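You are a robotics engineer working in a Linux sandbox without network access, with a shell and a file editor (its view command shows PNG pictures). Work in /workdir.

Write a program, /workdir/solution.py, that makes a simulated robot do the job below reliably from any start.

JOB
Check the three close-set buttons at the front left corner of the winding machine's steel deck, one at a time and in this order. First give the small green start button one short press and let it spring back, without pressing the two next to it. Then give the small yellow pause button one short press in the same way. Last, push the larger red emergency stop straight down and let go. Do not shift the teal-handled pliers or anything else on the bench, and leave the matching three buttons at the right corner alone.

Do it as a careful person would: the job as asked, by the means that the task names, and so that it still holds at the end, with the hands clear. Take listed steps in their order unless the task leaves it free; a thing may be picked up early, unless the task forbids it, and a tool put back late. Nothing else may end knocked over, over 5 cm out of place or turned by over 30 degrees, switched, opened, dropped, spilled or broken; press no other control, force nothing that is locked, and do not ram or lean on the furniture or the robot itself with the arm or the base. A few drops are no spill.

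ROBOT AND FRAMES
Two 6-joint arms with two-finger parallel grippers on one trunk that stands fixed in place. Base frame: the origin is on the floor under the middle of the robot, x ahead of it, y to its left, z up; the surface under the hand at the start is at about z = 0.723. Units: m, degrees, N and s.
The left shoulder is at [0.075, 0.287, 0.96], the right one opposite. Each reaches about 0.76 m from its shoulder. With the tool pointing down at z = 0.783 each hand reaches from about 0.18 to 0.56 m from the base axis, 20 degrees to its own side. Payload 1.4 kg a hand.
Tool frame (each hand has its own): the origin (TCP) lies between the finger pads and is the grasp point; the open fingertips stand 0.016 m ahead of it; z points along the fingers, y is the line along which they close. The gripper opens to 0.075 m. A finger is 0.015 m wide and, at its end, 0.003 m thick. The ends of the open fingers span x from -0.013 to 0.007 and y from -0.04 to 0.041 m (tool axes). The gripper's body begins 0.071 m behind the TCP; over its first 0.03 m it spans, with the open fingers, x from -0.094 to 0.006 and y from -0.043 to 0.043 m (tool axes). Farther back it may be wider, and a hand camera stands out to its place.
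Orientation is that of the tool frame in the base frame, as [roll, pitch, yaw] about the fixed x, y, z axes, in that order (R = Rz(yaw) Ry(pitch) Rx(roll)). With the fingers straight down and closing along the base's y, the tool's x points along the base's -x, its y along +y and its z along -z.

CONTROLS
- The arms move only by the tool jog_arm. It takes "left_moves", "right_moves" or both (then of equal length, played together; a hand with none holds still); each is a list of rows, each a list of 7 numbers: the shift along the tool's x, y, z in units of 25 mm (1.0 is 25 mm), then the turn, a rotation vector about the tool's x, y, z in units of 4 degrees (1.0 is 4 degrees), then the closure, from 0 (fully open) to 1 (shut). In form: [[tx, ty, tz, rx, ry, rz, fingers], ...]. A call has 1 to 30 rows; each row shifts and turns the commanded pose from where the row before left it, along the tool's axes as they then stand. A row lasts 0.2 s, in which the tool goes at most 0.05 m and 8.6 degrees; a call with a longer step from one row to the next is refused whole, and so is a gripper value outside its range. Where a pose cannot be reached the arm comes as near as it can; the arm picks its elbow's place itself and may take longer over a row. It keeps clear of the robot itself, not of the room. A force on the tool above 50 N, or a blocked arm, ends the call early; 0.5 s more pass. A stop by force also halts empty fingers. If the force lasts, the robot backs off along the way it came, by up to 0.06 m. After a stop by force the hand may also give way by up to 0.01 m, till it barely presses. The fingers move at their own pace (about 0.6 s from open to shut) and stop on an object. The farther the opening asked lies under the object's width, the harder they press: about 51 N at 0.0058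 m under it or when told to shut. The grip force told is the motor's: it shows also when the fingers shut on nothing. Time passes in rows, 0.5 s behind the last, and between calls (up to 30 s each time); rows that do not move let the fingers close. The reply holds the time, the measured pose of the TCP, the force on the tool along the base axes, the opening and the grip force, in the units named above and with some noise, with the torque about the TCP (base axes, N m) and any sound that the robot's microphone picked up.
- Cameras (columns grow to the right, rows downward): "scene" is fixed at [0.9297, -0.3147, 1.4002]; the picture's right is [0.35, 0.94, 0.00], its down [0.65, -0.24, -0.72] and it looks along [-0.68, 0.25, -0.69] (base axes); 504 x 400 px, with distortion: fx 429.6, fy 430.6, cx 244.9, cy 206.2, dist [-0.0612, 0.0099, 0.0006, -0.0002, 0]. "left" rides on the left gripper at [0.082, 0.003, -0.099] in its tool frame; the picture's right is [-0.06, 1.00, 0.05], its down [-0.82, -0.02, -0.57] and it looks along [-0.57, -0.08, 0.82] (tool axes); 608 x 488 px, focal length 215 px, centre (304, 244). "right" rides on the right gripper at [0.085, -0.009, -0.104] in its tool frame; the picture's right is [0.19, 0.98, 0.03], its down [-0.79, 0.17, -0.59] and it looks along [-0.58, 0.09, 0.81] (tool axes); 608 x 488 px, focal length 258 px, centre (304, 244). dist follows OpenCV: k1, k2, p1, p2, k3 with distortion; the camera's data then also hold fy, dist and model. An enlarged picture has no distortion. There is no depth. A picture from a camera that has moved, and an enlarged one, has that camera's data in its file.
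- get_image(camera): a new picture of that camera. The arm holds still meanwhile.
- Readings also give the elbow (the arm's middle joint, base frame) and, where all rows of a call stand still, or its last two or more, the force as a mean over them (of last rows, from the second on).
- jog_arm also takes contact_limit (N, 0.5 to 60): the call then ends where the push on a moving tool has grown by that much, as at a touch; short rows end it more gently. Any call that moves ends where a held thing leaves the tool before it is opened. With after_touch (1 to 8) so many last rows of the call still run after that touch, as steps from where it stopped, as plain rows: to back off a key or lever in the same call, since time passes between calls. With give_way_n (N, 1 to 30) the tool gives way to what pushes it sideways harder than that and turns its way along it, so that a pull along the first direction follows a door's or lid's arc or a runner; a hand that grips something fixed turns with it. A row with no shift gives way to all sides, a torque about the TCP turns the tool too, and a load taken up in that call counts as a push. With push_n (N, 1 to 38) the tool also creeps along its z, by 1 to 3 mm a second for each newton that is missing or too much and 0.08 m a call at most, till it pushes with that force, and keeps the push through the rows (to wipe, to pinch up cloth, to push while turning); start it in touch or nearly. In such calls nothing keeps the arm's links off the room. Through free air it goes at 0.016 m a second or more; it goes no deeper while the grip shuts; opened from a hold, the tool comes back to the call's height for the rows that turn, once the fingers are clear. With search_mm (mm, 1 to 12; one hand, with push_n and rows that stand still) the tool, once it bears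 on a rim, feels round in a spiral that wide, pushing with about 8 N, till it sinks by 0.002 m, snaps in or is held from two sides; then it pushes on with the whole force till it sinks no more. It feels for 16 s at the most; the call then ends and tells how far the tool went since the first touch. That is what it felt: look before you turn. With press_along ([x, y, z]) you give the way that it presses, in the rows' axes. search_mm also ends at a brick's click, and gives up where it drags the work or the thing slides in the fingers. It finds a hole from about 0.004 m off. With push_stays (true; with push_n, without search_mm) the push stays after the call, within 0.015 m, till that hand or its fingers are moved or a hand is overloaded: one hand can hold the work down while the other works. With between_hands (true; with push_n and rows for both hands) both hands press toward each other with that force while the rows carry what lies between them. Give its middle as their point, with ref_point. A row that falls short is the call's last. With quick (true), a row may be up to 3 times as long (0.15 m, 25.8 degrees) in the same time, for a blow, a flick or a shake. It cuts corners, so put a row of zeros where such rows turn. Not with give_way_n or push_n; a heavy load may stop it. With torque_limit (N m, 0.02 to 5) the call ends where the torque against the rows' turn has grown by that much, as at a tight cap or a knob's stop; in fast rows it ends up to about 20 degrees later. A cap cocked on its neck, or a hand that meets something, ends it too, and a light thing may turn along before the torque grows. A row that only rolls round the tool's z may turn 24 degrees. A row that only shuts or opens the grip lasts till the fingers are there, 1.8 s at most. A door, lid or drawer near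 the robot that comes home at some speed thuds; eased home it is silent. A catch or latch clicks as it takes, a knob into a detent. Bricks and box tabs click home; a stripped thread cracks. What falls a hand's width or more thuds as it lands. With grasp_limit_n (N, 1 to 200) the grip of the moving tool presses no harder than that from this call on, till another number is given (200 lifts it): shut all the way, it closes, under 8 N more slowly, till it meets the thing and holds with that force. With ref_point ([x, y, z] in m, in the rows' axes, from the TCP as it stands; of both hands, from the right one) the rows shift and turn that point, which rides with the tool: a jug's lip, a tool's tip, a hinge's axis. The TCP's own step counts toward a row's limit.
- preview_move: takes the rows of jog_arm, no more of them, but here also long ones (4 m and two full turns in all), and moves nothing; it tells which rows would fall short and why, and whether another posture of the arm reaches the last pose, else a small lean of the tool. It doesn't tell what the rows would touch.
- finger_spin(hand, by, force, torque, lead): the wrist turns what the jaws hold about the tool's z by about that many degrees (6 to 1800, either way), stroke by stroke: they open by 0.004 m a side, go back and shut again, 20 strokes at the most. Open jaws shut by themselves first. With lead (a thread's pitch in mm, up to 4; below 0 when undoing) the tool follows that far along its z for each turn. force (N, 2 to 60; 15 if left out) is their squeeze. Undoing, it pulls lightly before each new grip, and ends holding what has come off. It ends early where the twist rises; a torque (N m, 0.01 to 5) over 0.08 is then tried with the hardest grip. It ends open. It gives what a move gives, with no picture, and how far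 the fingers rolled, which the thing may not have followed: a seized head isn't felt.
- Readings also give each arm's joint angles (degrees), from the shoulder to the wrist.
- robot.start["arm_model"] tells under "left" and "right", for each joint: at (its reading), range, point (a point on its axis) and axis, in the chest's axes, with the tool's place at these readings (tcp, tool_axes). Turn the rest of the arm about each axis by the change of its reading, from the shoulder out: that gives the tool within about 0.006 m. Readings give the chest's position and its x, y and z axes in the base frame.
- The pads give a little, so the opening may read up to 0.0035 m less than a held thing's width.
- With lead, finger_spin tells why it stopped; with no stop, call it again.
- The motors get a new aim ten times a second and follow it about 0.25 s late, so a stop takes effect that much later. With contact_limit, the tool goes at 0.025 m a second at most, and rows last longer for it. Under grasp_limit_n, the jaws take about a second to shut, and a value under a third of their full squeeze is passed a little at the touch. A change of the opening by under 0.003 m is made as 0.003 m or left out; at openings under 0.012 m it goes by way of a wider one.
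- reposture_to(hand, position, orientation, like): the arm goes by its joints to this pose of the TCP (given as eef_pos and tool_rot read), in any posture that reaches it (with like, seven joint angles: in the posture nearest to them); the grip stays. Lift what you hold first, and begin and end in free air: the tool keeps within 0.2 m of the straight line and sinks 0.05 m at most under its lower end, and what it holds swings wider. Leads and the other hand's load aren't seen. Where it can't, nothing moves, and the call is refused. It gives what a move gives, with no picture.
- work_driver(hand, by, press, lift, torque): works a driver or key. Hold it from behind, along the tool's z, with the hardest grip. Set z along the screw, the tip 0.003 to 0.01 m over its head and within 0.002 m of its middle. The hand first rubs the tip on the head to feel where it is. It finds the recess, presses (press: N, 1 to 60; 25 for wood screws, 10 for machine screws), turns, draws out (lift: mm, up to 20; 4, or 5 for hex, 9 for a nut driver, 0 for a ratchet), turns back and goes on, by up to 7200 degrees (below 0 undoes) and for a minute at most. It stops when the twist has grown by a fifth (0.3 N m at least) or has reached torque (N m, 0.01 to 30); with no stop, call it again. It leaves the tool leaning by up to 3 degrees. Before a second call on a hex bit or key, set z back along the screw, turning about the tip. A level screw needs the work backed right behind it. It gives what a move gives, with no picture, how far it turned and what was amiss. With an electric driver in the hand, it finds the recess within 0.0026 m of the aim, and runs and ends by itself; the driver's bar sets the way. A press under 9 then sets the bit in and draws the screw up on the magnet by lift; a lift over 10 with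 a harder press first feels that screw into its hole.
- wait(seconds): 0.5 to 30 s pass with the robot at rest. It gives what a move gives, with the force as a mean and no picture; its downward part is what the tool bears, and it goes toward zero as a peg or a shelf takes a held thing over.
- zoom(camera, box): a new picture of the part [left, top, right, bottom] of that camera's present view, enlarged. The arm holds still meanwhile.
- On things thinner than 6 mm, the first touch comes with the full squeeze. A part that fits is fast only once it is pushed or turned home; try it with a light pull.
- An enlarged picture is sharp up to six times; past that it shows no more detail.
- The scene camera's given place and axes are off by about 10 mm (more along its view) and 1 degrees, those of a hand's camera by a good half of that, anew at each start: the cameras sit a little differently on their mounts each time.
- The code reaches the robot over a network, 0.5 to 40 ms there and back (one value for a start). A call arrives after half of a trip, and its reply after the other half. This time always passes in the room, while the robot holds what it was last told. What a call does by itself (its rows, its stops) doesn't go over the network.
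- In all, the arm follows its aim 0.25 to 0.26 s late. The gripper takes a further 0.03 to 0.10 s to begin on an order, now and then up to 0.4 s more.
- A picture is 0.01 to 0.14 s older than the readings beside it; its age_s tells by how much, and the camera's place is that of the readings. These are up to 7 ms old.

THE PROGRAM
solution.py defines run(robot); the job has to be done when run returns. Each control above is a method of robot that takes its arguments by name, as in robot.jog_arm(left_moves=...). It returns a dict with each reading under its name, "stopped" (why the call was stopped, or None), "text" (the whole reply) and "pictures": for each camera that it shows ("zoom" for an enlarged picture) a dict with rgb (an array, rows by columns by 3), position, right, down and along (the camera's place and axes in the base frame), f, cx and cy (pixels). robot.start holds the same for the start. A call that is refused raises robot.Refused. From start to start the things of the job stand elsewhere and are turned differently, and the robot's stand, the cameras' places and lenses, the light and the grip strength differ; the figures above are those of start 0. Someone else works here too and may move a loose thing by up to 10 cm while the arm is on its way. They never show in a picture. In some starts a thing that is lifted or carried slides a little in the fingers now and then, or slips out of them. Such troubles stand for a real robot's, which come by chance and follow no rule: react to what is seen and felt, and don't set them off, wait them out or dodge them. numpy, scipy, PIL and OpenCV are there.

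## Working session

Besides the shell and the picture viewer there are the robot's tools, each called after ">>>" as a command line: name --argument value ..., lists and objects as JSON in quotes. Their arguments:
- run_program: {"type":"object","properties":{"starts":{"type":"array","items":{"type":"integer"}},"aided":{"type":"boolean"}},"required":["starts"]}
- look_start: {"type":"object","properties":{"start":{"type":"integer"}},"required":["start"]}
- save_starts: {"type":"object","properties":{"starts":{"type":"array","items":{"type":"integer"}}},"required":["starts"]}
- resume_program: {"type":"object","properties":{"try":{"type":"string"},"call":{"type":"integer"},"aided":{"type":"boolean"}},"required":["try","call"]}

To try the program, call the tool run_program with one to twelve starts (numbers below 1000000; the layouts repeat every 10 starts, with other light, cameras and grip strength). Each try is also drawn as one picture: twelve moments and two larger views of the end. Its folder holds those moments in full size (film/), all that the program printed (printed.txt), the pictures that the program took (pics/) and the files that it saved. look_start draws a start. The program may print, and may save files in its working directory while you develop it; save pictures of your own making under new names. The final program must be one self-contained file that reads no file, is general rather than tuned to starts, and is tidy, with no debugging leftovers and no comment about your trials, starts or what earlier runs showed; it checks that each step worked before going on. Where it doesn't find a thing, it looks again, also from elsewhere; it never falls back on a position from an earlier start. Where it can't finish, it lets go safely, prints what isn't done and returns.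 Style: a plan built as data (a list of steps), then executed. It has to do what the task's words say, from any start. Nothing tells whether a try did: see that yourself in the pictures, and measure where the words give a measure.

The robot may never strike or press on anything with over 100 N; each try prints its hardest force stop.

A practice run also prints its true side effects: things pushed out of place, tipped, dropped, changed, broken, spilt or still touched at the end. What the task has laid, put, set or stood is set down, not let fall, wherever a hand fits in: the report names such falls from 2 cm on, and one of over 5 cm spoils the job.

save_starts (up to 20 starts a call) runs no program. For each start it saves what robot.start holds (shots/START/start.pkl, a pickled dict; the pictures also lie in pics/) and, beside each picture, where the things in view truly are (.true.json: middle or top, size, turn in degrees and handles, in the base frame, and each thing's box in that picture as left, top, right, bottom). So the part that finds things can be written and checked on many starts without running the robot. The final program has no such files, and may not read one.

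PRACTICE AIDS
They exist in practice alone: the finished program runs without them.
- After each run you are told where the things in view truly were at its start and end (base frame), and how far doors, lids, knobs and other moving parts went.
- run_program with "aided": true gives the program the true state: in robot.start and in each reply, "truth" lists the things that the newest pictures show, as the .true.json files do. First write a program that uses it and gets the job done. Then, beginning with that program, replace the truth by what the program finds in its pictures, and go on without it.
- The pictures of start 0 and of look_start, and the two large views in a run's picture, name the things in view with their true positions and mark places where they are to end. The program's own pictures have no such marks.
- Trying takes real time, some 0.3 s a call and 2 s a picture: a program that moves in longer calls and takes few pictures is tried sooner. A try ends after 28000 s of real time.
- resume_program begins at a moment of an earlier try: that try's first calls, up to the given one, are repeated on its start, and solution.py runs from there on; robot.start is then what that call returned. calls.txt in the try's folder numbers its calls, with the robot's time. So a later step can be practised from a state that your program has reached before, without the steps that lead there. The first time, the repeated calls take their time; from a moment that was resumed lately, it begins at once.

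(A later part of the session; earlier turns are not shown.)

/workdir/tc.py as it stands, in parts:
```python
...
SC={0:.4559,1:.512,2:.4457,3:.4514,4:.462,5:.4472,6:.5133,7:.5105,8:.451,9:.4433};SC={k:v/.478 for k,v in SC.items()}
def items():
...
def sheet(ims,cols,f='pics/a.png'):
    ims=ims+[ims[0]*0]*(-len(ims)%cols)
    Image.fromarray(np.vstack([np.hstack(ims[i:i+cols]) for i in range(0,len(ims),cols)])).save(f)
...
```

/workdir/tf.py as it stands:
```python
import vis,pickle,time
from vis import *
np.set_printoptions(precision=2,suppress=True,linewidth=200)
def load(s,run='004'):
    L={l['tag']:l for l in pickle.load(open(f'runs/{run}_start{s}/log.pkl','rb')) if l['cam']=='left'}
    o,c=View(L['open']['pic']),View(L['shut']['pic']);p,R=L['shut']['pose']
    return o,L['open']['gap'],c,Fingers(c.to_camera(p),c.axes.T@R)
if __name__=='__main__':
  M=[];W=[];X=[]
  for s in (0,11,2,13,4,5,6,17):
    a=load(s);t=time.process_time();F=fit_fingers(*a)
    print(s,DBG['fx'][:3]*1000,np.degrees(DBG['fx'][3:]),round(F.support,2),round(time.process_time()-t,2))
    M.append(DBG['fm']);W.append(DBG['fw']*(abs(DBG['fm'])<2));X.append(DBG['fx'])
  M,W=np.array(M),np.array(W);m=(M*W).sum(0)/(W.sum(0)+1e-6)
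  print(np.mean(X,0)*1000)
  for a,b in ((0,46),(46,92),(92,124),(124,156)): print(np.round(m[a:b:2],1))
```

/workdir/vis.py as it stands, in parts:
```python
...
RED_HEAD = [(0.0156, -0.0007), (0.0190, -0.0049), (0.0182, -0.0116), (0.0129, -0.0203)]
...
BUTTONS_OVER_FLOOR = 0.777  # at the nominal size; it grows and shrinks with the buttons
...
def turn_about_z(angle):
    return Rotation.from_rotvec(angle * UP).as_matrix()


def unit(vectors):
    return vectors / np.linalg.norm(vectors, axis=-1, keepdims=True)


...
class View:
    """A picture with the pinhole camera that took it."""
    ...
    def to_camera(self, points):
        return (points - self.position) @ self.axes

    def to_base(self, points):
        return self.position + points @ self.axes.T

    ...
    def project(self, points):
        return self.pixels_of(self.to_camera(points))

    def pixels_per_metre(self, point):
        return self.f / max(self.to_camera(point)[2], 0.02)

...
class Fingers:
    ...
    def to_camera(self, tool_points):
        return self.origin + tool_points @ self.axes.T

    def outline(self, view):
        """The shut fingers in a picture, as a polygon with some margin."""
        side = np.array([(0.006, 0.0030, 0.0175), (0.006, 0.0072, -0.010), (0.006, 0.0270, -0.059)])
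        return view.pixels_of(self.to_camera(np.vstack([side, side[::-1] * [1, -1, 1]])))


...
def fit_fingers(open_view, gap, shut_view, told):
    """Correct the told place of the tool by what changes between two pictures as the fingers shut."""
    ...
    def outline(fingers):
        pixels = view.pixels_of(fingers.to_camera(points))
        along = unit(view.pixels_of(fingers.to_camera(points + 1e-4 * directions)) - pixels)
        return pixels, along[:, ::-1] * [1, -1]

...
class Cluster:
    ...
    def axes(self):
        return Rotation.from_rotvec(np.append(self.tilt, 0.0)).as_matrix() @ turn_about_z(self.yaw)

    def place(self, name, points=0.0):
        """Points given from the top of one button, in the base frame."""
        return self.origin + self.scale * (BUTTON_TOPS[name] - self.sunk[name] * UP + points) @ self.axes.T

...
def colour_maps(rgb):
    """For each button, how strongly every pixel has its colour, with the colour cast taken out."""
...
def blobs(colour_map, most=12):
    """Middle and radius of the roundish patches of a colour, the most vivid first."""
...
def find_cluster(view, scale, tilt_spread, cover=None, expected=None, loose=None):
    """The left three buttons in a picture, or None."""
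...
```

```bash
cd /workdir && cat tc.py tc2.py mont.py; ls runs; ls runs/004_start0 runs/004_start0/pics | head -60
```

```text
from tf import *
import glob
from PIL import Image
SC={0:.4559,1:.512,2:.4457,3:.4514,4:.462,5:.4472,6:.5133,7:.5105,8:.451,9:.4433};SC={k:v/.478 for k,v in SC.items()}
def items():
    out=[]
    for s in (0,11,2,13,4,5,6,17):
        a=load(s);F=fit_fingers(*a)
        for l in pickle.load(open(f'runs/004_start{s}/log.pkl','rb')):
            v=View(l['pic'])
            cover=F.outline(v) if l['cam']=='left' and l['tag']!='open' else None
            out.append((s,l['tag'],l['cam'],v,cover,F,l))
    return out
def draw(v,c,size=250):
    im=v.rgb.copy()
    if c is None: return cv2.resize(im,(size,size))
    P=np.vstack([v.project(c.place(n,ring_points(n))) for n in BUTTON_TOPS]);m=(P.min(0)+P.max(0))/2;w=np.ptp(P,axis=0).max()*1.15;k=size/w
    A=np.array([[k,0,size/2-k*m[0]],[0,k,size/2-k*m[1]]]);im=cv2.warpAffine(im,A,(size,size))
    for n in BUTTON_TOPS:
        h=cv2.convexHull((v.project(c.place(n,ring_points(n)))*k+A[:,2]).astype(np.float32))
        for q in h[::3,0]: cv2.circle(im,(int(round(q[0])),int(round(q[1]))),0,(0,0,255),-1)
    return im
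def sheet(ims,cols,f='pics/a.png'):
    ims=ims+[ims[0]*0]*(-len(ims)%cols)
    Image.fromarray(np.vstack([np.hstack(ims[i:i+cols]) for i in range(0,len(ims),cols)])).save(f)
if __name__=='__main__':
    I=items();pickle.dump(I,open('items.pkl','wb'))
    I=[i for i in I if i[1] in('start','G40','Ghov','Y40','Yhov','E40','Ehov') and not(i[0]==6 and i[1]=='Ghov')]
    def setp(p):
        p=p/1000
        vis.BUTTON_TOPS['red']=np.array([p[0],p[1],p[2]])
        vis.SMALL_CAP[:]=[(p[3],0),(p[4],-p[5]),(p[4],-p[6])]
        vis.RED_HEAD[:]=[(p[7],-0.0007),(p[8],-p[9]),(p[10],-p[11]),(p[12],-p[13])]
    p=np.array([26.4,1,15.5,10,10.8,1,3,15.8,18.8,5,18,11,12.3,20.]);p0=p.copy()
    for it in range(4):
        setp(p);obs=[];t=time.process_time()
        for s,tag,cam,v,cover,F,l in I:
            ts=0.02 if cam=='scene' else 0.07
            c=find_cluster(v,SC[s%10],ts,cover)
            if c is None: print('miss',s,tag,end='; ');continue
            c=refine_cluster(v,colour_maps(v.rgb),c,ts,cover);obs.append((v,c,DBG['rims'],ts))
        def f1(o,x):
            v,c,rims,ts=o;c=replace(c,origin=c.origin+x[:3]/1000,yaw=c.yaw+x[3]/100,tilt=c.tilt+x[4:]/100)
            return np.r_[np.concatenate([w*((v.project(c.place(n,ring_points(n)))@N.T).max(0)-np.sum(E*N,1))/mm/0.25 for n,(P,N,E,w,mm) in rims.items()]),c.tilt/ts]
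        X=np.zeros((len(obs),6))
        for gn in range(3):
            H=np.eye(len(p))/1.5**2;g=(p-p0)/1.5**2;keep=[]
            for o,x in zip(obs,X):
                setp(p);r=f1(o,x);w=1/np.sqrt(1+r**2);w[-2:]=1
                B=np.array([(f1(o,x+e*0.02)-r)/0.02 for e in np.eye(6)]).T*w[:,None]
                A=[]
                for e in np.eye(len(p)): setp(p+e*0.02);A.append((f1(o,x)-r)/0.02)
                A=np.array(A).T*w[:,None];r=r*w;Bi=np.linalg.pinv(B);Ap=A-B@Bi@A
                H+=Ap.T@Ap;g+=Ap.T@r;keep.append((Bi,A,r))
            dp=-np.linalg.solve(H,g);p=p+dp
            for x,(Bi,A,r) in zip(X,keep): x-=Bi@(r+A@dp)
        print('\n',p,np.mean([o[1].quality for o in obs]),len(obs))
from tc import *
I=pickle.load(open('items.pkl','rb'));ims=[];cur=None
for s,tag,cam,v,cover,F,l in I:
    if s!=cur: print('\n',s,end=': ');cur=s;prev=None
    t=time.process_time()
    c=find_cluster(v,SC[s%10],0.02 if cam=='scene' else 0.07,cover)
    if c and tag in('Ep','after') and cam=='left':
        c=refine_cluster(v,colour_maps(v.rgb),replace(c,tilt=prev.tilt),0.015,cover,'red')
    if c is None: print(tag,cam,'MISS',end=' | ');ims.append(draw(v,c,200));continue
    if c.quality<2: print(tag,cam,'q',round(c.quality,1),end=' | ');ims.append(draw(v,c,200))
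    if tag=='Ehov': prev=c
    if cam=='left' and tag in('Ghov','Ehov','Ep','after'):
        n={'G':'green','Y':'yellow'}.get(tag[0],'red')
        tip=v.to_base(F.to_camera(np.array([0.006,0,0.016])))
        off=turn_about_z(c.yaw)@c.axes.T@(tip-c.place(n))
        print(tag,np.round(off*1000,1) if tag!='after' else '',np.round(np.degrees(c.tilt),1),round(c.sunk['red']*1000,1) or '',end=' | ')
sheet(ims,9)
import sys
from PIL import Image
def mont(files,out,cols=3,w=None):
    ims=[Image.open(f).convert('RGB') for f in files]
    if w: ims=[i.resize((w,int(i.size[1]*w/i.size[0]))) for i in ims]
    W=max(i.size[0] for i in ims);H=max(i.size[1] for i in ims)
    M=Image.new('RGB',(W*cols,H*((len(ims)+cols-1)//cols)))
    for k,i in enumerate(ims): M.paste(i,(k%cols*W,k//cols*H))
    M.save(out)
if __name__=='__main__':
    mont(sys.argv[4:],sys.argv[1],int(sys.argv[2]),int(sys.argv[3]) or None)
002_start2
002_start4
003_start1
003_start9
004_start0
004_start11
004_start13
004_start17
004_start2
004_start4
004_start5
004_start6
runs/004_start0:
calls.txt
film
film.png
log.pkl
pics
printed.txt
rep.pkl
solution.py

runs/004_start0/pics:
000_left.json
000_left.png
000_right.json
000_right.png
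000_scene.json
000_scene.png
001_zoom.json
001_zoom.png
007_zoom.json
007_zoom.png
009_zoom.json
009_zoom.png
011_zoom.json
011_zoom.png
015_zoom.json
015_zoom.png
019_zoom.json
019_zoom.png
022_zoom.json
022_zoom.png
026_zoom.json
026_zoom.png
029_zoom.json
029_zoom.png
044_zoom.json
044_zoom.png
045_zoom.json
045_zoom.png
048_zoom.json
048_zoom.png
050_zoom.json
050_zoom.png
```

```bash
cd /workdir && cat tf.py | head -40; cut -c1-230 runs/004_start17/printed.txt | head -50; python3 -c "
import pickle
s=pickle.load(open('shots/0/start.pkl','rb'))
print(s.keys());print({k:v for k,v in s['pictures']['scene'].items() if k!='rgb'});print(s['arm_model']['left'])"; python3 -c "
import json
for t in json.load(open('/workdir/shots/0/pics/000_scene.true.json')): print(t)" | cut -c1-260 | head -30
```

```text
import vis,pickle,time
from vis import *
np.set_printoptions(precision=2,suppress=True,linewidth=200)
def load(s,run='004'):
    L={l['tag']:l for l in pickle.load(open(f'runs/{run}_start{s}/log.pkl','rb')) if l['cam']=='left'}
    o,c=View(L['open']['pic']),View(L['shut']['pic']);p,R=L['shut']['pose']
    return o,L['open']['gap'],c,Fingers(c.to_camera(p),c.axes.T@R)
if __name__=='__main__':
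  M=[];W=[];X=[]
  for s in (0,11,2,13,4,5,6,17):
    a=load(s);t=time.process_time();F=fit_fingers(*a)
    print(s,DBG['fx'][:3]*1000,np.degrees(DBG['fx'][3:]),round(F.support,2),round(time.process_time()-t,2))
    M.append(DBG['fm']);W.append(DBG['fw']*(abs(DBG['fm'])<2));X.append(DBG['fx'])
  M,W=np.array(M),np.array(W);m=(M*W).sum(0)/(W.sum(0)+1e-6)
  print(np.mean(X,0)*1000)
  for a,b in ((0,46),(46,92),(92,124),(124,156)): print(np.round(m[a:b:2],1))
lean 38
rise     t=3.0 tip [395.9 300.3 992.7] err [-1.3  0.1 -9.3] dq [-0.   0.5  1.1 -0.6  0.  -0.1] F [-2.3, 0.4, -1.9]   ['left hand out of reach, approached as far as the arm can: row 5 (row 5: joint 4 at its end (1 is at the shoulde
stage    t=6.7 tip [ 518.8   79.4 1001.3] err [-1.2  2.4 -0.7] dq [ 0.  -1.2  2.2 -1.9  0.5  0.1] F [4.0, -0.9, 2.5]    [-0.0, -0.0, -0.0, -0.0]
G [ 0.6   -0.043  0.842] Y [0.605 0.019 0.842] E [ 0.631 -0.014  0.856]
look     t=8.2 tip [621.  129.9 931.1] err [-2.8  0.8 -4.9] dq [ 0.2 -1.   3.  -2.4  0.4  0. ] F [-8.9, 1.6, -1.7]    [-0.0, -0.0, -0.0, -0.0]
shut     t=9.7 tip [622.4 129.9 933.3] err [-1.4  0.8 -2.7] dq [ 0.1 -0.9  2.4 -2.1  0.4 -0.1] F [-4.4, 1.2, 0.0] [-5.35, 1.26, -0.81]   [-0.0, -0.0, -0.0, -0.0]
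G40      t=11.7 tip [599.1 -44.2 878.9] err [-0.2  0.6 -3.1] dq [-0.1 -0.8  2.6 -2.3 -0.1 -0.4] F [-10.5, 7.0, -1.0]    [-0.0, -0.0, -0.0, -0.0, 0.0, 0.0]
G0.02    t=13.0 tip [600.7 -46.3 867.3] err [ 1.2 -0.9  2.3] dq [-0.  -0.5  0.9 -1.1 -0.1 -0.4] F [3.6, -1.8, 3.2]    [-0.0, -0.0, -0.0, -0.0, 0.0, 0.0]
G0.008   t=14.5 tip [599.2 -46.7 851.2] err [ 1.2 -2.8  3.4] dq [ 0.1 -0.3  0.5 -0.9 -0.1 -0.3] F [6.3, -4.1, 2.5]    [-0.0, -0.0, -0.0, -0.0, 0.0, 0.0]
Gpress   t=18.3 tip [593.8 -40.1 859.3] err [ -4.3   3.8 -26.4] dq [ 0.1  1.2  2.9 -2.2  0.7 -0.2] F [-1.6, 0.8, -3.5]   ['heard: click'] [-0.0, -0.0, -0.0, -0.0, 0.0, -0.0]
Y40      t=19.4 tip [603.2  18.6 864.9] err [ -1.    1.4 -17.1] dq [ 0.1  1.5  0.5 -0.9  0.5  0.2] F [2.1, -1.3, 0.3]    [-0.0, -0.0, -0.0, -0.0, 0.0]
Y0.02    t=20.1 tip [604.2  17.7 865.4] err [ -1.1   1.8 -13.7] dq [ 0.   1.   0.9 -1.   0.4  0.1] F [4.1, -2.8, 0.5]    [-0.0, -0.0, -0.0, -0.0, 0.0]
Y0.008   t=21.5 tip [606.2  16.1 860.6] err [ 0.8  0.7 -3.1] dq [ 0.1  0.2  0.6 -1.   0.5  0.1] F [0.9, -1.0, 0.0]    [-0.0, -0.0, -0.0, -0.0, 0.0]
Ypress   t=25.2 tip [602.9  18.5 881. ] err [ -2.5   3.1 -20.7] dq [-0.   0.6  3.1 -2.8  0.4 -0.1] F [0.0, 0.1, -2.4]   ['heard: click'] [-0.0, -0.0, -0.0, -0.0, 0.0]
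E40      t=26.1 tip [629.8 -14.4 894.1] err [-0.4  1.4 -1.9] dq [-0.1 -2.3  5.4 -4.  -0.2 -0.5] F [-9.2, 6.3, -2.0]    [-0.0, -0.0, -0.0, -0.0, 0.0, 21.8]
E0.02    t=27.5 tip [631.9 -16.2 880.4] err [1.2 1.  2.5] dq [-0.2 -1.5  3.  -2.5 -0.2 -0.5] F [3.7, -2.2, 3.0]    [-0.0, -0.0, -0.0, -0.0, 0.0, 21.8]
E0.008   t=28.8 tip [631.8 -16.8 866.3] err [ 2.7 -0.   4.8] dq [-0.2 -1.   1.8 -2.1 -0.2 -0.5] F [-3.5, 1.9, 2.8]    [-0.0, -0.0, -0.0, -0.0, 0.0, 21.8]
Etouch   t=29.9 tip [636.4 -18.7 865.9] err [ 7.3 -1.9 16.4] dq [-0.1 -1.5  1.1 -2.3  0.2 -0.5] F [3.7, -2.5, 4.0]    [-0.0, -0.0, -0.0, -0.0, 0.0, 21.8]
Ep0      t=31.3 tip [636.4 -18.5 864.5] err [19.8 -7.8 43.1] dq [-0.1 -3.1  0.3 -4.1  0.6 -0.9] F [-2.9, 2.5, 8.0] [-2.33, 1.81, 6.91]   [-0.0, -0.0, -0.0, -0.0, 0.0, 21.8]
Ep1      t=32.6 tip [636.9 -19.  863. ] err [ 34.1 -15.1  68.6] dq [-0.1 -4.6 -0.4 -6.3  1.  -1.3] F [-1.7, -0.1, 10.4] [-1.21, 0.5, 10.58]   [-0.0, -0.0, -0.0, 5.4, 0.0, 21.8]
Ep2      t=33.9 tip [636.6 -19.5 860.8] err [ 48.7 -23.1  92.2] dq [-0.1 -5.9 -1.5 -7.8  1.3 -1.6] F [-6.6, 4.8, 13.1] [-7.08, 4.45, 13.26]   [-0.0, -0.0, 0.0006, 5.4, 0.0, 21.8]
Ep3      t=34.8 tip [640.7 -20.1 861.9] err [ 68.8 -31.8 117.7] dq [ -0.1  -7.1  -2.8 -10.3   2.1  -2.1] F [-3.4, 0.5, 1.8]  stopped in row 2 (left hand): the force on the tool passed its limit at 50 N (the readings are from after
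E40      t=36.6 tip [ 644.5  -24.5 1001.9] err [ 14.2  -8.7 105.9] dq [  0.4 -14.   13.9 -16.8   1.1  -1.5] F [-2.9, 2.3, -2.5]   ['stops so far: 1, the hardest at 50 N'] [-0.0, -0.0, 0.0051, -0.0, 0.0, 21.8]
stage    t=38.3 tip [ 513.5   78.2 1074.7] err [-6.5  1.2 72.7] dq [  0.5 -15.   15.6 -19.5   0.8  -0.8] F [4.1, -3.9, 2.5]   ['stops so far: 1, the hardest at 50 N'] [-0.0, -0.0, 0.0051, -0.0]
                                                                                                                                                                                                                                      
dict_keys(['stopped', 'text', 'time', 'left_eef_pos', 'left_tool_rot', 'left_wrist_force', 'left_wrist_torque', 'left_finger_gap', 'left_finger_force', 'left_joint angles', 'left_elbow', 'right_eef_pos', 'right_tool_rot', 'right_wrist_force', 'right_wrist_torque', 'right_finger_gap', 'right_finger_force', 'right_joint angles', 'right_elbow', 'chest position', 'chest axes', 'pictures', 'arm_model'])
{'position': array([ 0.9297, -0.3147,  1.4002]), 'right': array([0.3502, 0.9367, 0.    ]), 'down': array([ 0.647 , -0.2419, -0.7231]), 'along': array([-0.6773,  0.2532, -0.6907]), 'f': 429.6, 'cx': 244.9, 'cy': 206.2, 'fy': 430.6, 'dist': array([-0.0612,  0.0099,  0.0006, -0.0002,  0.    ]), 'model': 'radial', 'age_s': 0.017}
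{'at': [40.55, 9.96, 0.0, 85.6, 84.32, 89.63, 40.39], 'range': [[-148.0, 173.0], [-88.0, 118.0], [0.0, 0.0], [2.0, 175.0], [-88.0, 88.0], [2.0, 178.0], [-118.0, 118.0]], 'point': [[0.06, 0.3, -0.0409], [0.0752, 0.287, 0.0], [0.0752, 0.287, 0.0], [0.1099, 0.2573, 0.26], [0.2996, 0.095, 0.296], [0.3298, 0.0692, 0.2221], [0.2997, 0.0947, 0.1867]], 'axis': [[0.0, 0.0, -1.0], [0.6501, 0.7599, 0.0], [0.0, 0.0, 0.0], [0.6501, 0.7599, 0.0], [0.6501, 0.7599, 0.0], [0.7599, -0.6501, 0.0021], [0.0026, 0.0062, 1.0]], 'slides': [False, False, False, False, False, False, False], 'tcp': [0.2553, 0.094, 0.0558], 'tool_axes': [[-1.0, 0.0027, 0.0026], [0.0027, 1.0, -0.0063], [-0.0026, -0.0062, -1.0]]}
time_s
things
```

View /workdir/runs/004_start0/film.png

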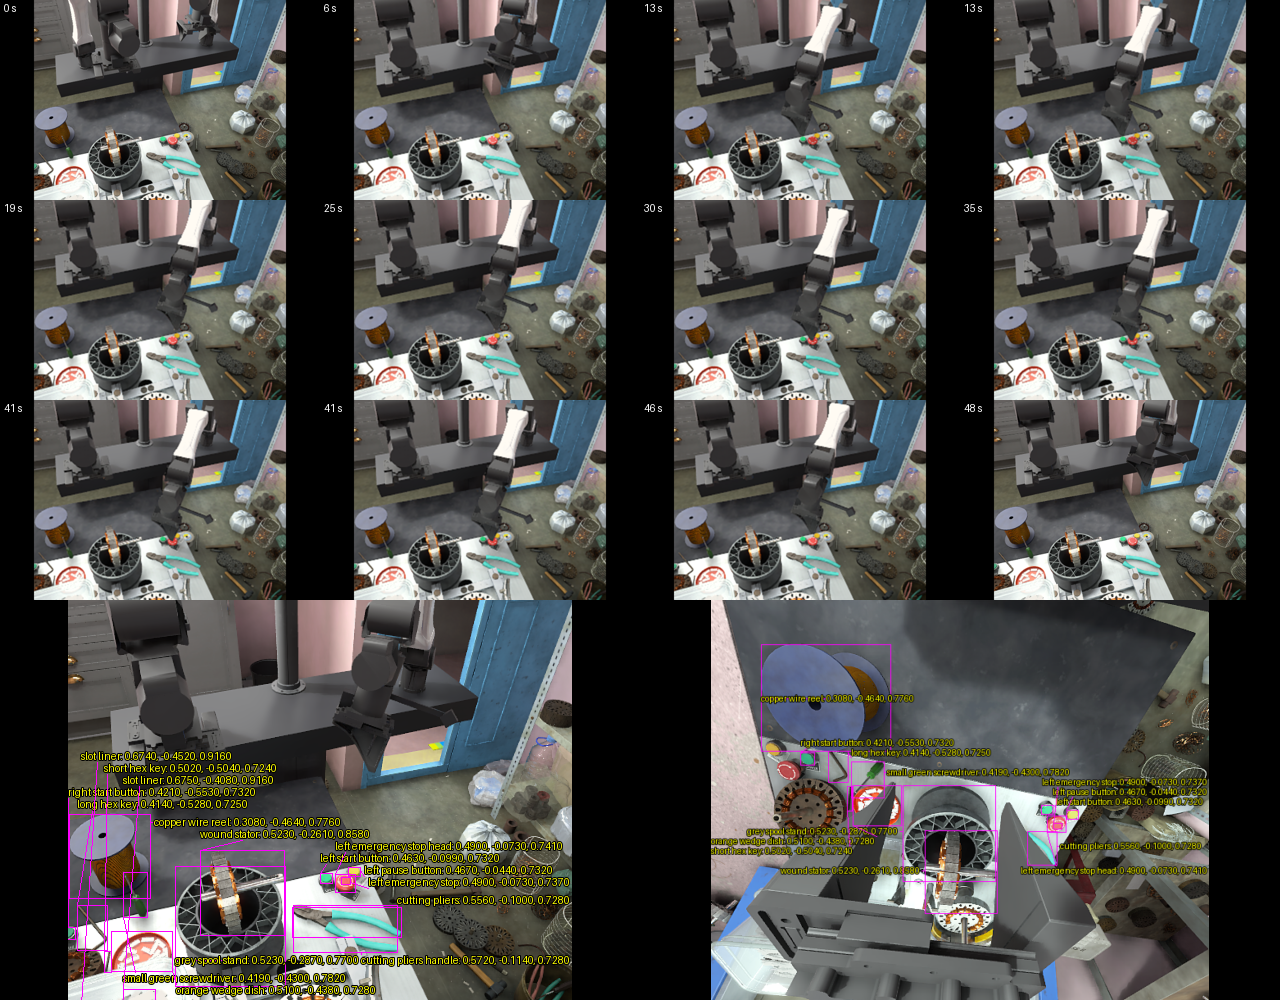

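```bash
cd /workdir && python3 - <<'E'
import json
d=json.load(open('/workdir/shots/0/pics/000_scene.true.json'))
for t in d['things']:
    if t['name'].startswith('left'): print(t)
E
cat > ts.py <<'E'
from vis import *
import pickle,json,time,glob,os,sys
from PIL import Image
def likely_spots(view):
    """Places of a whole picture worth enlarging, as middle and radius of a red patch, the likeliest first."""
    maps = colour_maps(view.rgb)
    rows, columns = np.indices(maps["red"].shape)
    spots = []
    for pixel, radius in blobs(maps["red"], most=60):
        ray = view.ray(pixel)
        if ray[2] > -0.1:
            continue
        depths = (view.position[2] - BUTTONS_OVER_FLOOR * np.array([0.88, 1.12])) / -ray[2]
        least, most = view.f * RED_HEAD[1][0] / np.maximum(depths, 0.05)
        if not 0.5 * least < radius < 1.8 * most + 1:
            continue
        near = np.hypot(columns - pixel[0], rows - pixel[1]) < 3 * radius
        count = max(2, int(0.2 * radius ** 2))
        shown = {name: np.sort(maps[name][near])[-count] for name in maps}
        spots.append((np.prod([min(value, 0.45) + 0.04 for value in shown.values()]), pixel, radius))
    apart = []
    for _, pixel, radius in sorted(spots, key=lambda spot: -spot[0]):
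        if all(np.linalg.norm(pixel - p) > r for p, r in apart):
            apart.append((pixel, radius))
    return apart
if __name__=='__main__':
  for s in sorted(int(x) for x in os.listdir('shots')):
    st=pickle.load(open(f'shots/{s}/start.pkl','rb'));out=[]
    for cam in('scene','left','right'):
        v=View(st['pictures'][cam]);T={t['name']:t for t in json.load(open(f'shots/{s}/pics/000_{cam}.true.json'))['things']}
        t=time.process_time();sp=likely_spots(v);t=time.process_time()-t
        h=T.get('left emergency stop head')
        if not h: out.append(f'{cam} - ({len(sp)})');continue
        b=np.array(h['box']);c=(b[:2]+b[2:])/2;r=(b[2]-b[0])/2
        k=[i for i,(p,_) in enumerate(sp) if np.linalg.norm(p-c)<r]
        out.append(f"{cam} rank {k[0] if k else 'MISS'}/{len(sp)} r {sp[k[0]][1] if k else 0:.1f}/{r:.1f} n{sum(n in T for n in('left start button','left pause button'))}")
    print(s,*out,sep=' | ')
E
python3 ts.py
```

```text
{'name': 'left start button', 'centre': [0.463, -0.099, 0.732], 'moves': 'slides', 'axis': [0.0, 0.0, -1.0], 'now': -0.0, 'shut_open': [0.0, 0.004], 'box': [252, 273, 264, 283]}
{'name': 'left pause button', 'centre': [0.467, -0.044, 0.732], 'moves': 'slides', 'axis': [0.0, 0.0, -1.0], 'now': -0.0, 'shut_open': [0.0, 0.004], 'box': [280, 267, 292, 276]}
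{'name': 'left emergency stop', 'centre': [0.49, -0.073, 0.741], 'handles': [[0.49, -0.073, 0.752]], 'moves': 'slides', 'axis': [0.0, 0.0, -1.0], 'now': -0.0, 'shut_open': [0.0, 0.005], 'box': [273, 275, 282, 282]}
{'name': 'left emergency stop head', 'centre': [0.49, -0.073, 0.746], 'handles': [[0.49, -0.073, 0.747]], 'moves': 'turns', 'axis': [0.0, 0.0, -1.0], 'pivot': [0.49, -0.073, 0.751], 'now': -0.0, 'shut_open': [0.0, 45.0], 'box': [267, 272, 287, 290]}
0 | scene rank 0/8 r 8.4/10.0 n2 | left rank 2/4 r 6.6/7.5 n2 | right rank 1/6 r 9.7/9.0 n2
1 | scene rank 1/3 r 11.4/12.0 n2 | left rank 0/6 r 14.6/19.5 n2 | right rank 0/5 r 8.6/10.0 n2
2 | scene rank 2/3 r 11.8/11.5 n2 | left rank 0/6 r 7.8/8.5 n2 | right rank 1/5 r 8.2/6.5 n2
3 | scene rank 0/2 r 9.5/11.0 n2 | left rank 0/6 r 8.8/9.0 n2 | right rank 1/3 r 6.8/5.0 n2
4 | scene rank 0/3 r 11.2/10.5 n2 | left rank 0/3 r 9.8/6.5 n2 | right rank 1/7 r 13.5/13.0 n2
5 | scene rank 0/2 r 8.5/8.5 n2 | left rank 0/11 r 7.0/9.0 n2 | right rank 0/7 r 7.4/9.5 n2
6 | scene rank 0/6 r 10.7/11.5 n2 | left rank 0/5 r 19.6/26.0 n2 | right rank 0/5 r 18.8/20.5 n2
7 | scene rank 0/6 r 9.9/10.5 n2 | left rank 0/3 r 9.8/16.5 n2 | right rank 0/4 r 15.5/16.5 n2
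8 | scene rank 0/1 r 7.1/8.0 n2 | left rank 0/3 r 7.2/5.0 n2 | right rank 1/5 r 10.3/10.5 n2
9 | scene rank 0/5 r 8.5/9.0 n2 | left rank 3/9 r 6.8/7.5 n2 | right rank 0/7 r 12.6/12.5 n2
10 | scene rank 0/5 r 9.0/10.5 n2 | left rank 1/6 r 7.1/9.5 n2 | right rank 1/5 r 6.1/4.5 n2
11 | scene rank 0/3 r 8.1/8.5 n2 | left rank 0/7 r 10.1/13.0 n2 | right rank 1/4 r 14.1/15.0 n2
12 | scene rank 0/3 r 9.8/11.5 n2 | left rank 0/3 r 8.0/10.5 n2 | right rank 2/5 r 6.3/10.0 n2Traceback (most recent call last):
  File "/workdir/ts.py", line 34, in <module>
    b=np.array(h['box']);c=(b[:2]+b[2:])/2;r=(b[2]-b[0])/2
               ~^^^^^^^
KeyError: 'box'
```

>>> save_starts --starts '[20,21,22,23,24,25,26,27,28,29,30,31,32,33,34,35,36,37,38,39]'

```text
shots/20: start.pkl, pics/000_scene.true.json, pics/000_right.true.json, pics/000_left.true.json
shots/21: start.pkl, pics/000_scene.true.json, pics/000_right.true.json, pics/000_left.true.json
shots/22: start.pkl, pics/000_scene.true.json, pics/000_right.true.json, pics/000_left.true.json
shots/23: start.pkl, pics/000_scene.true.json, pics/000_right.true.json, pics/000_left.true.json
shots/24: start.pkl, pics/000_scene.true.json, pics/000_right.true.json, pics/000_left.true.json
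shots/25: start.pkl, pics/000_scene.true.json, pics/000_right.true.json, pics/000_left.true.json
shots/26: start.pkl, pics/000_scene.true.json, pics/000_right.true.json, pics/000_left.true.json
shots/27: start.pkl, pics/000_scene.true.json, pics/000_right.true.json, pics/000_left.true.json
shots/28: start.pkl, pics/000_scene.true.json, pics/000_right.true.json, pics/000_left.true.json
shots/29: start.pkl, pics/000_scene.true.json, pics/000_right.true.json, pics/000_left.true.json
shots/30: start.pkl, pics/000_scene.true.json, pics/000_right.true.json, pics/000_left.true.json
shots/31: start.pkl, pics/000_scene.true.json, pics/000_right.true.json, pics/000_left.true.json
shots/32: start.pkl, pics/000_scene.true.json, pics/000_right.true.json, pics/000_left.true.json
shots/33: start.pkl, pics/000_scene.true.json, pics/000_right.true.json, pics/000_left.true.json
shots/34: start.pkl, pics/000_scene.true.json, pics/000_right.true.json, pics/000_left.true.json
shots/35: start.pkl, pics/000_scene.true.json, pics/000_right.true.json, pics/000_left.true.json
shots/36: start.pkl, pics/000_scene.true.json, pics/000_right.true.json, pics/000_left.true.json
shots/37: start.pkl, pics/000_scene.true.json, pics/000_right.true.json, pics/000_left.true.json
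shots/38: start.pkl, pics/000_scene.true.json, pics/000_right.true.json, pics/000_left.true.json
shots/39: start.pkl, pics/000_scene.true.json, pics/000_right.true.json, pics/000_left.true.json
```

```bash
cd /workdir && sed -i "s/if not h: out/if not h or 'box' not in h: out/" ts.py && python3 ts.py | tail -27
```

```text
13 | scene rank 0/3 r 12.0/11.5 n2 | left rank MISS/8 r 0.0/2.0 n2 | right - (6)
14 | scene rank 0/6 r 7.0/7.5 n2 | left - (2) | right rank 1/4 r 11.4/11.5 n2
15 | scene rank 2/8 r 12.2/12.0 n2 | left rank 0/5 r 11.3/12.0 n2 | right rank 1/9 r 9.5/5.0 n2
16 | scene rank 0/5 r 10.4/11.0 n2 | left rank 0/3 r 14.5/20.0 n2 | right rank 0/8 r 16.1/17.5 n2
17 | scene rank 0/4 r 10.6/12.0 n2 | left rank 2/7 r 16.6/19.5 n2 | right rank 0/4 r 7.2/17.0 n2
18 | scene rank 1/3 r 9.9/10.5 n2 | left rank 1/4 r 8.6/4.5 n2 | right rank 1/6 r 7.4/5.0 n2
19 | scene rank 0/7 r 11.6/12.0 n2 | left rank 0/9 r 8.6/6.5 n2 | right rank 0/5 r 6.8/9.5 n2
20 | scene rank 0/1 r 10.0/11.0 n2 | left rank 0/7 r 9.0/9.5 n2 | right rank 1/7 r 11.8/12.0 n2
21 | scene rank 0/8 r 7.4/9.0 n2 | left rank 0/7 r 11.5/16.0 n2 | right rank 0/5 r 8.5/11.0 n2
22 | scene rank 0/2 r 11.7/12.0 n2 | left rank 0/10 r 9.8/10.5 n2 | right rank 0/4 r 6.3/9.5 n2
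23 | scene rank 0/4 r 9.6/10.0 n2 | left rank 0/7 r 8.5/9.5 n2 | right rank 2/7 r 7.6/8.0 n2
24 | scene rank 0/2 r 8.0/8.0 n2 | left rank 0/4 r 6.8/5.0 n2 | right rank 0/7 r 9.8/10.0 n2
25 | scene rank 1/4 r 10.7/11.5 n2 | left rank 0/8 r 11.1/11.0 n2 | right rank 1/4 r 10.1/10.0 n2
26 | scene rank 0/3 r 9.2/9.5 n2 | left rank 0/6 r 14.9/18.5 n2 | right rank 1/5 r 19.9/21.5 n2
27 | scene rank 0/2 r 6.7/7.5 n2 | left rank 0/3 r 16.4/22.5 n2 | right rank 0/5 r 17.2/19.0 n2
28 | scene rank 0/4 r 8.6/9.5 n2 | left rank 1/6 r 9.0/6.5 n2 | right rank 0/8 r 7.8/9.5 n2
29 | scene rank 0/9 r 8.7/9.5 n2 | left rank 0/13 r 6.7/5.0 n2 | right rank 1/8 r 8.5/9.5 n2
30 | scene rank 0/4 r 9.8/9.0 n2 | left rank 1/9 r 8.2/9.0 n2 | right rank 2/8 r 9.9/8.0 n2
31 | scene rank 0/7 r 6.4/7.5 n2 | left rank 0/4 r 13.6/18.5 n2 | right rank 1/2 r 7.3/7.0 n2
32 | scene rank 0/7 r 10.6/11.5 n2 | left rank 0/7 r 6.3/8.0 n2 | right - (7)
33 | scene rank 0/6 r 8.7/10.0 n2 | left rank 0/5 r 6.8/7.5 n2 | right - (9)
34 | scene rank 0/6 r 10.0/10.5 n2 | left rank 1/12 r 12.4/9.5 n2 | right rank 1/11 r 7.3/8.5 n2
35 | scene rank 2/3 r 11.4/11.5 n2 | left rank 0/4 r 11.5/12.5 n2 | right rank 2/5 r 6.7/6.0 n2
36 | scene rank 0/10 r 9.4/11.5 n2 | left rank 0/2 r 15.4/21.0 n2 | right rank 1/7 r 17.1/19.0 n2
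37 | scene rank 0/3 r 7.6/8.5 n2 | left rank 0/3 r 12.9/19.0 n2 | right rank 0/4 r 16.8/17.0 n2
38 | scene rank 0/3 r 10.7/11.0 n2 | left rank 0/6 r 7.8/6.0 n2 | right rank 1/6 r 8.1/8.5 n2
39 | scene rank 2/4 r 9.8/11.0 n2 | left rank 0/6 r 7.9/8.0 n2 | right rank 1/7 r 9.2/9.0 n2
```

```bash
cd /workdir && cat > tb.py <<'E'
from tc import *
ims=[]
def finger_lines():
    out=[]
    for sg in(-1,1):
        out.append(np.array([(0.006,0,0.016),(0.006,0.0011,0.016)]+FINGER_FLANK)*[1,sg,1])
    out.append(np.array([(0.006,0,0.016),(-0.010,0,0.016)]+FINGER_BACK))
    return out
def overlay(vh,ch,F,vs,cs,size=420):
    m=vs.project(cs.place('red'));w=0.1*vs.pixels_per_metre(cs.place('red'));k=size/w
    A=np.array([[k,0,size/2-k*m[0]],[0,k,size/2-k*m[1]]]);im=cv2.warpAffine(vs.rgb,A,(size,size),flags=cv2.INTER_CUBIC)
    im=(255*(im/255)**0.7).astype(np.uint8)
    for ln in finger_lines():
        X=vh.to_base(F.to_camera(ln));X=(X-ch.origin)@ch.axes@cs.axes.T+cs.origin
        cv2.polylines(im,[((vs.project(X)*k+A[:,2])*16).astype(np.int32)],False,(0,255,255),1,cv2.LINE_AA,4)
    t=vh.to_base(F.to_camera(np.array([0.006,0,0.016])));X=np.array([t,t+0.005*unit(t-vh.position)]);X=(X-ch.origin)@ch.axes@cs.axes.T+cs.origin
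    cv2.polylines(im,[((vs.project(X)*k+A[:,2])*16).astype(np.int32)],False,(0,0,255),1,cv2.LINE_AA,4)
    return im
if __name__=='__main__':
  for s in (0,11,2,13,4,5,6):
    F=fit_fingers(*load(s));L={(l['tag'],l['cam']):View(l['pic']) for l in pickle.load(open(f'runs/004_start{s}/log.pkl','rb'))}
    sc=SC[s%10]
    cs=find_cluster(L['start','scene'],sc,0.02)
    v=L['Ehov','left'];prev=find_cluster(v,sc,0.07,F.outline(v))
    v=L['Ep','left'];ch=find_cluster(v,sc,0.03,F.outline(v),prev,'red')
    if ch is None: print(s,'miss');continue
    tip=v.to_base(F.to_camera(np.array([0.006,0,0.016])))
    print(s,np.round(1000*turn_about_z(ch.yaw)@ch.axes.T@(tip-ch.place('red')),1),ch.sunk['red'],ch.quality)
    ims.append(overlay(v,ch,F,L['Ep','scene'],cs))
  sheet(ims,3)
E
python3 tb.py
```

```text
0 [4.8 1.4 3. ] 0.003695267244258224 1.825
11 [21.5 -1.6 -1.4] -0.00042966460523345576 1.95
2 [-1.9  1.8  3.4] 0.004153993018138946 2.425
13 [ 2.8 10.   2.9] 0.004192670608752011 2.275
4 [2.5 8.9 3.2] 0.00386025522487547 1.9
5 [0.9 6.9 2.5] 0.0035300964235389296 2.35
6 [20.6  4.4  0.4] 1.6884011798351392e-05 1.925
```

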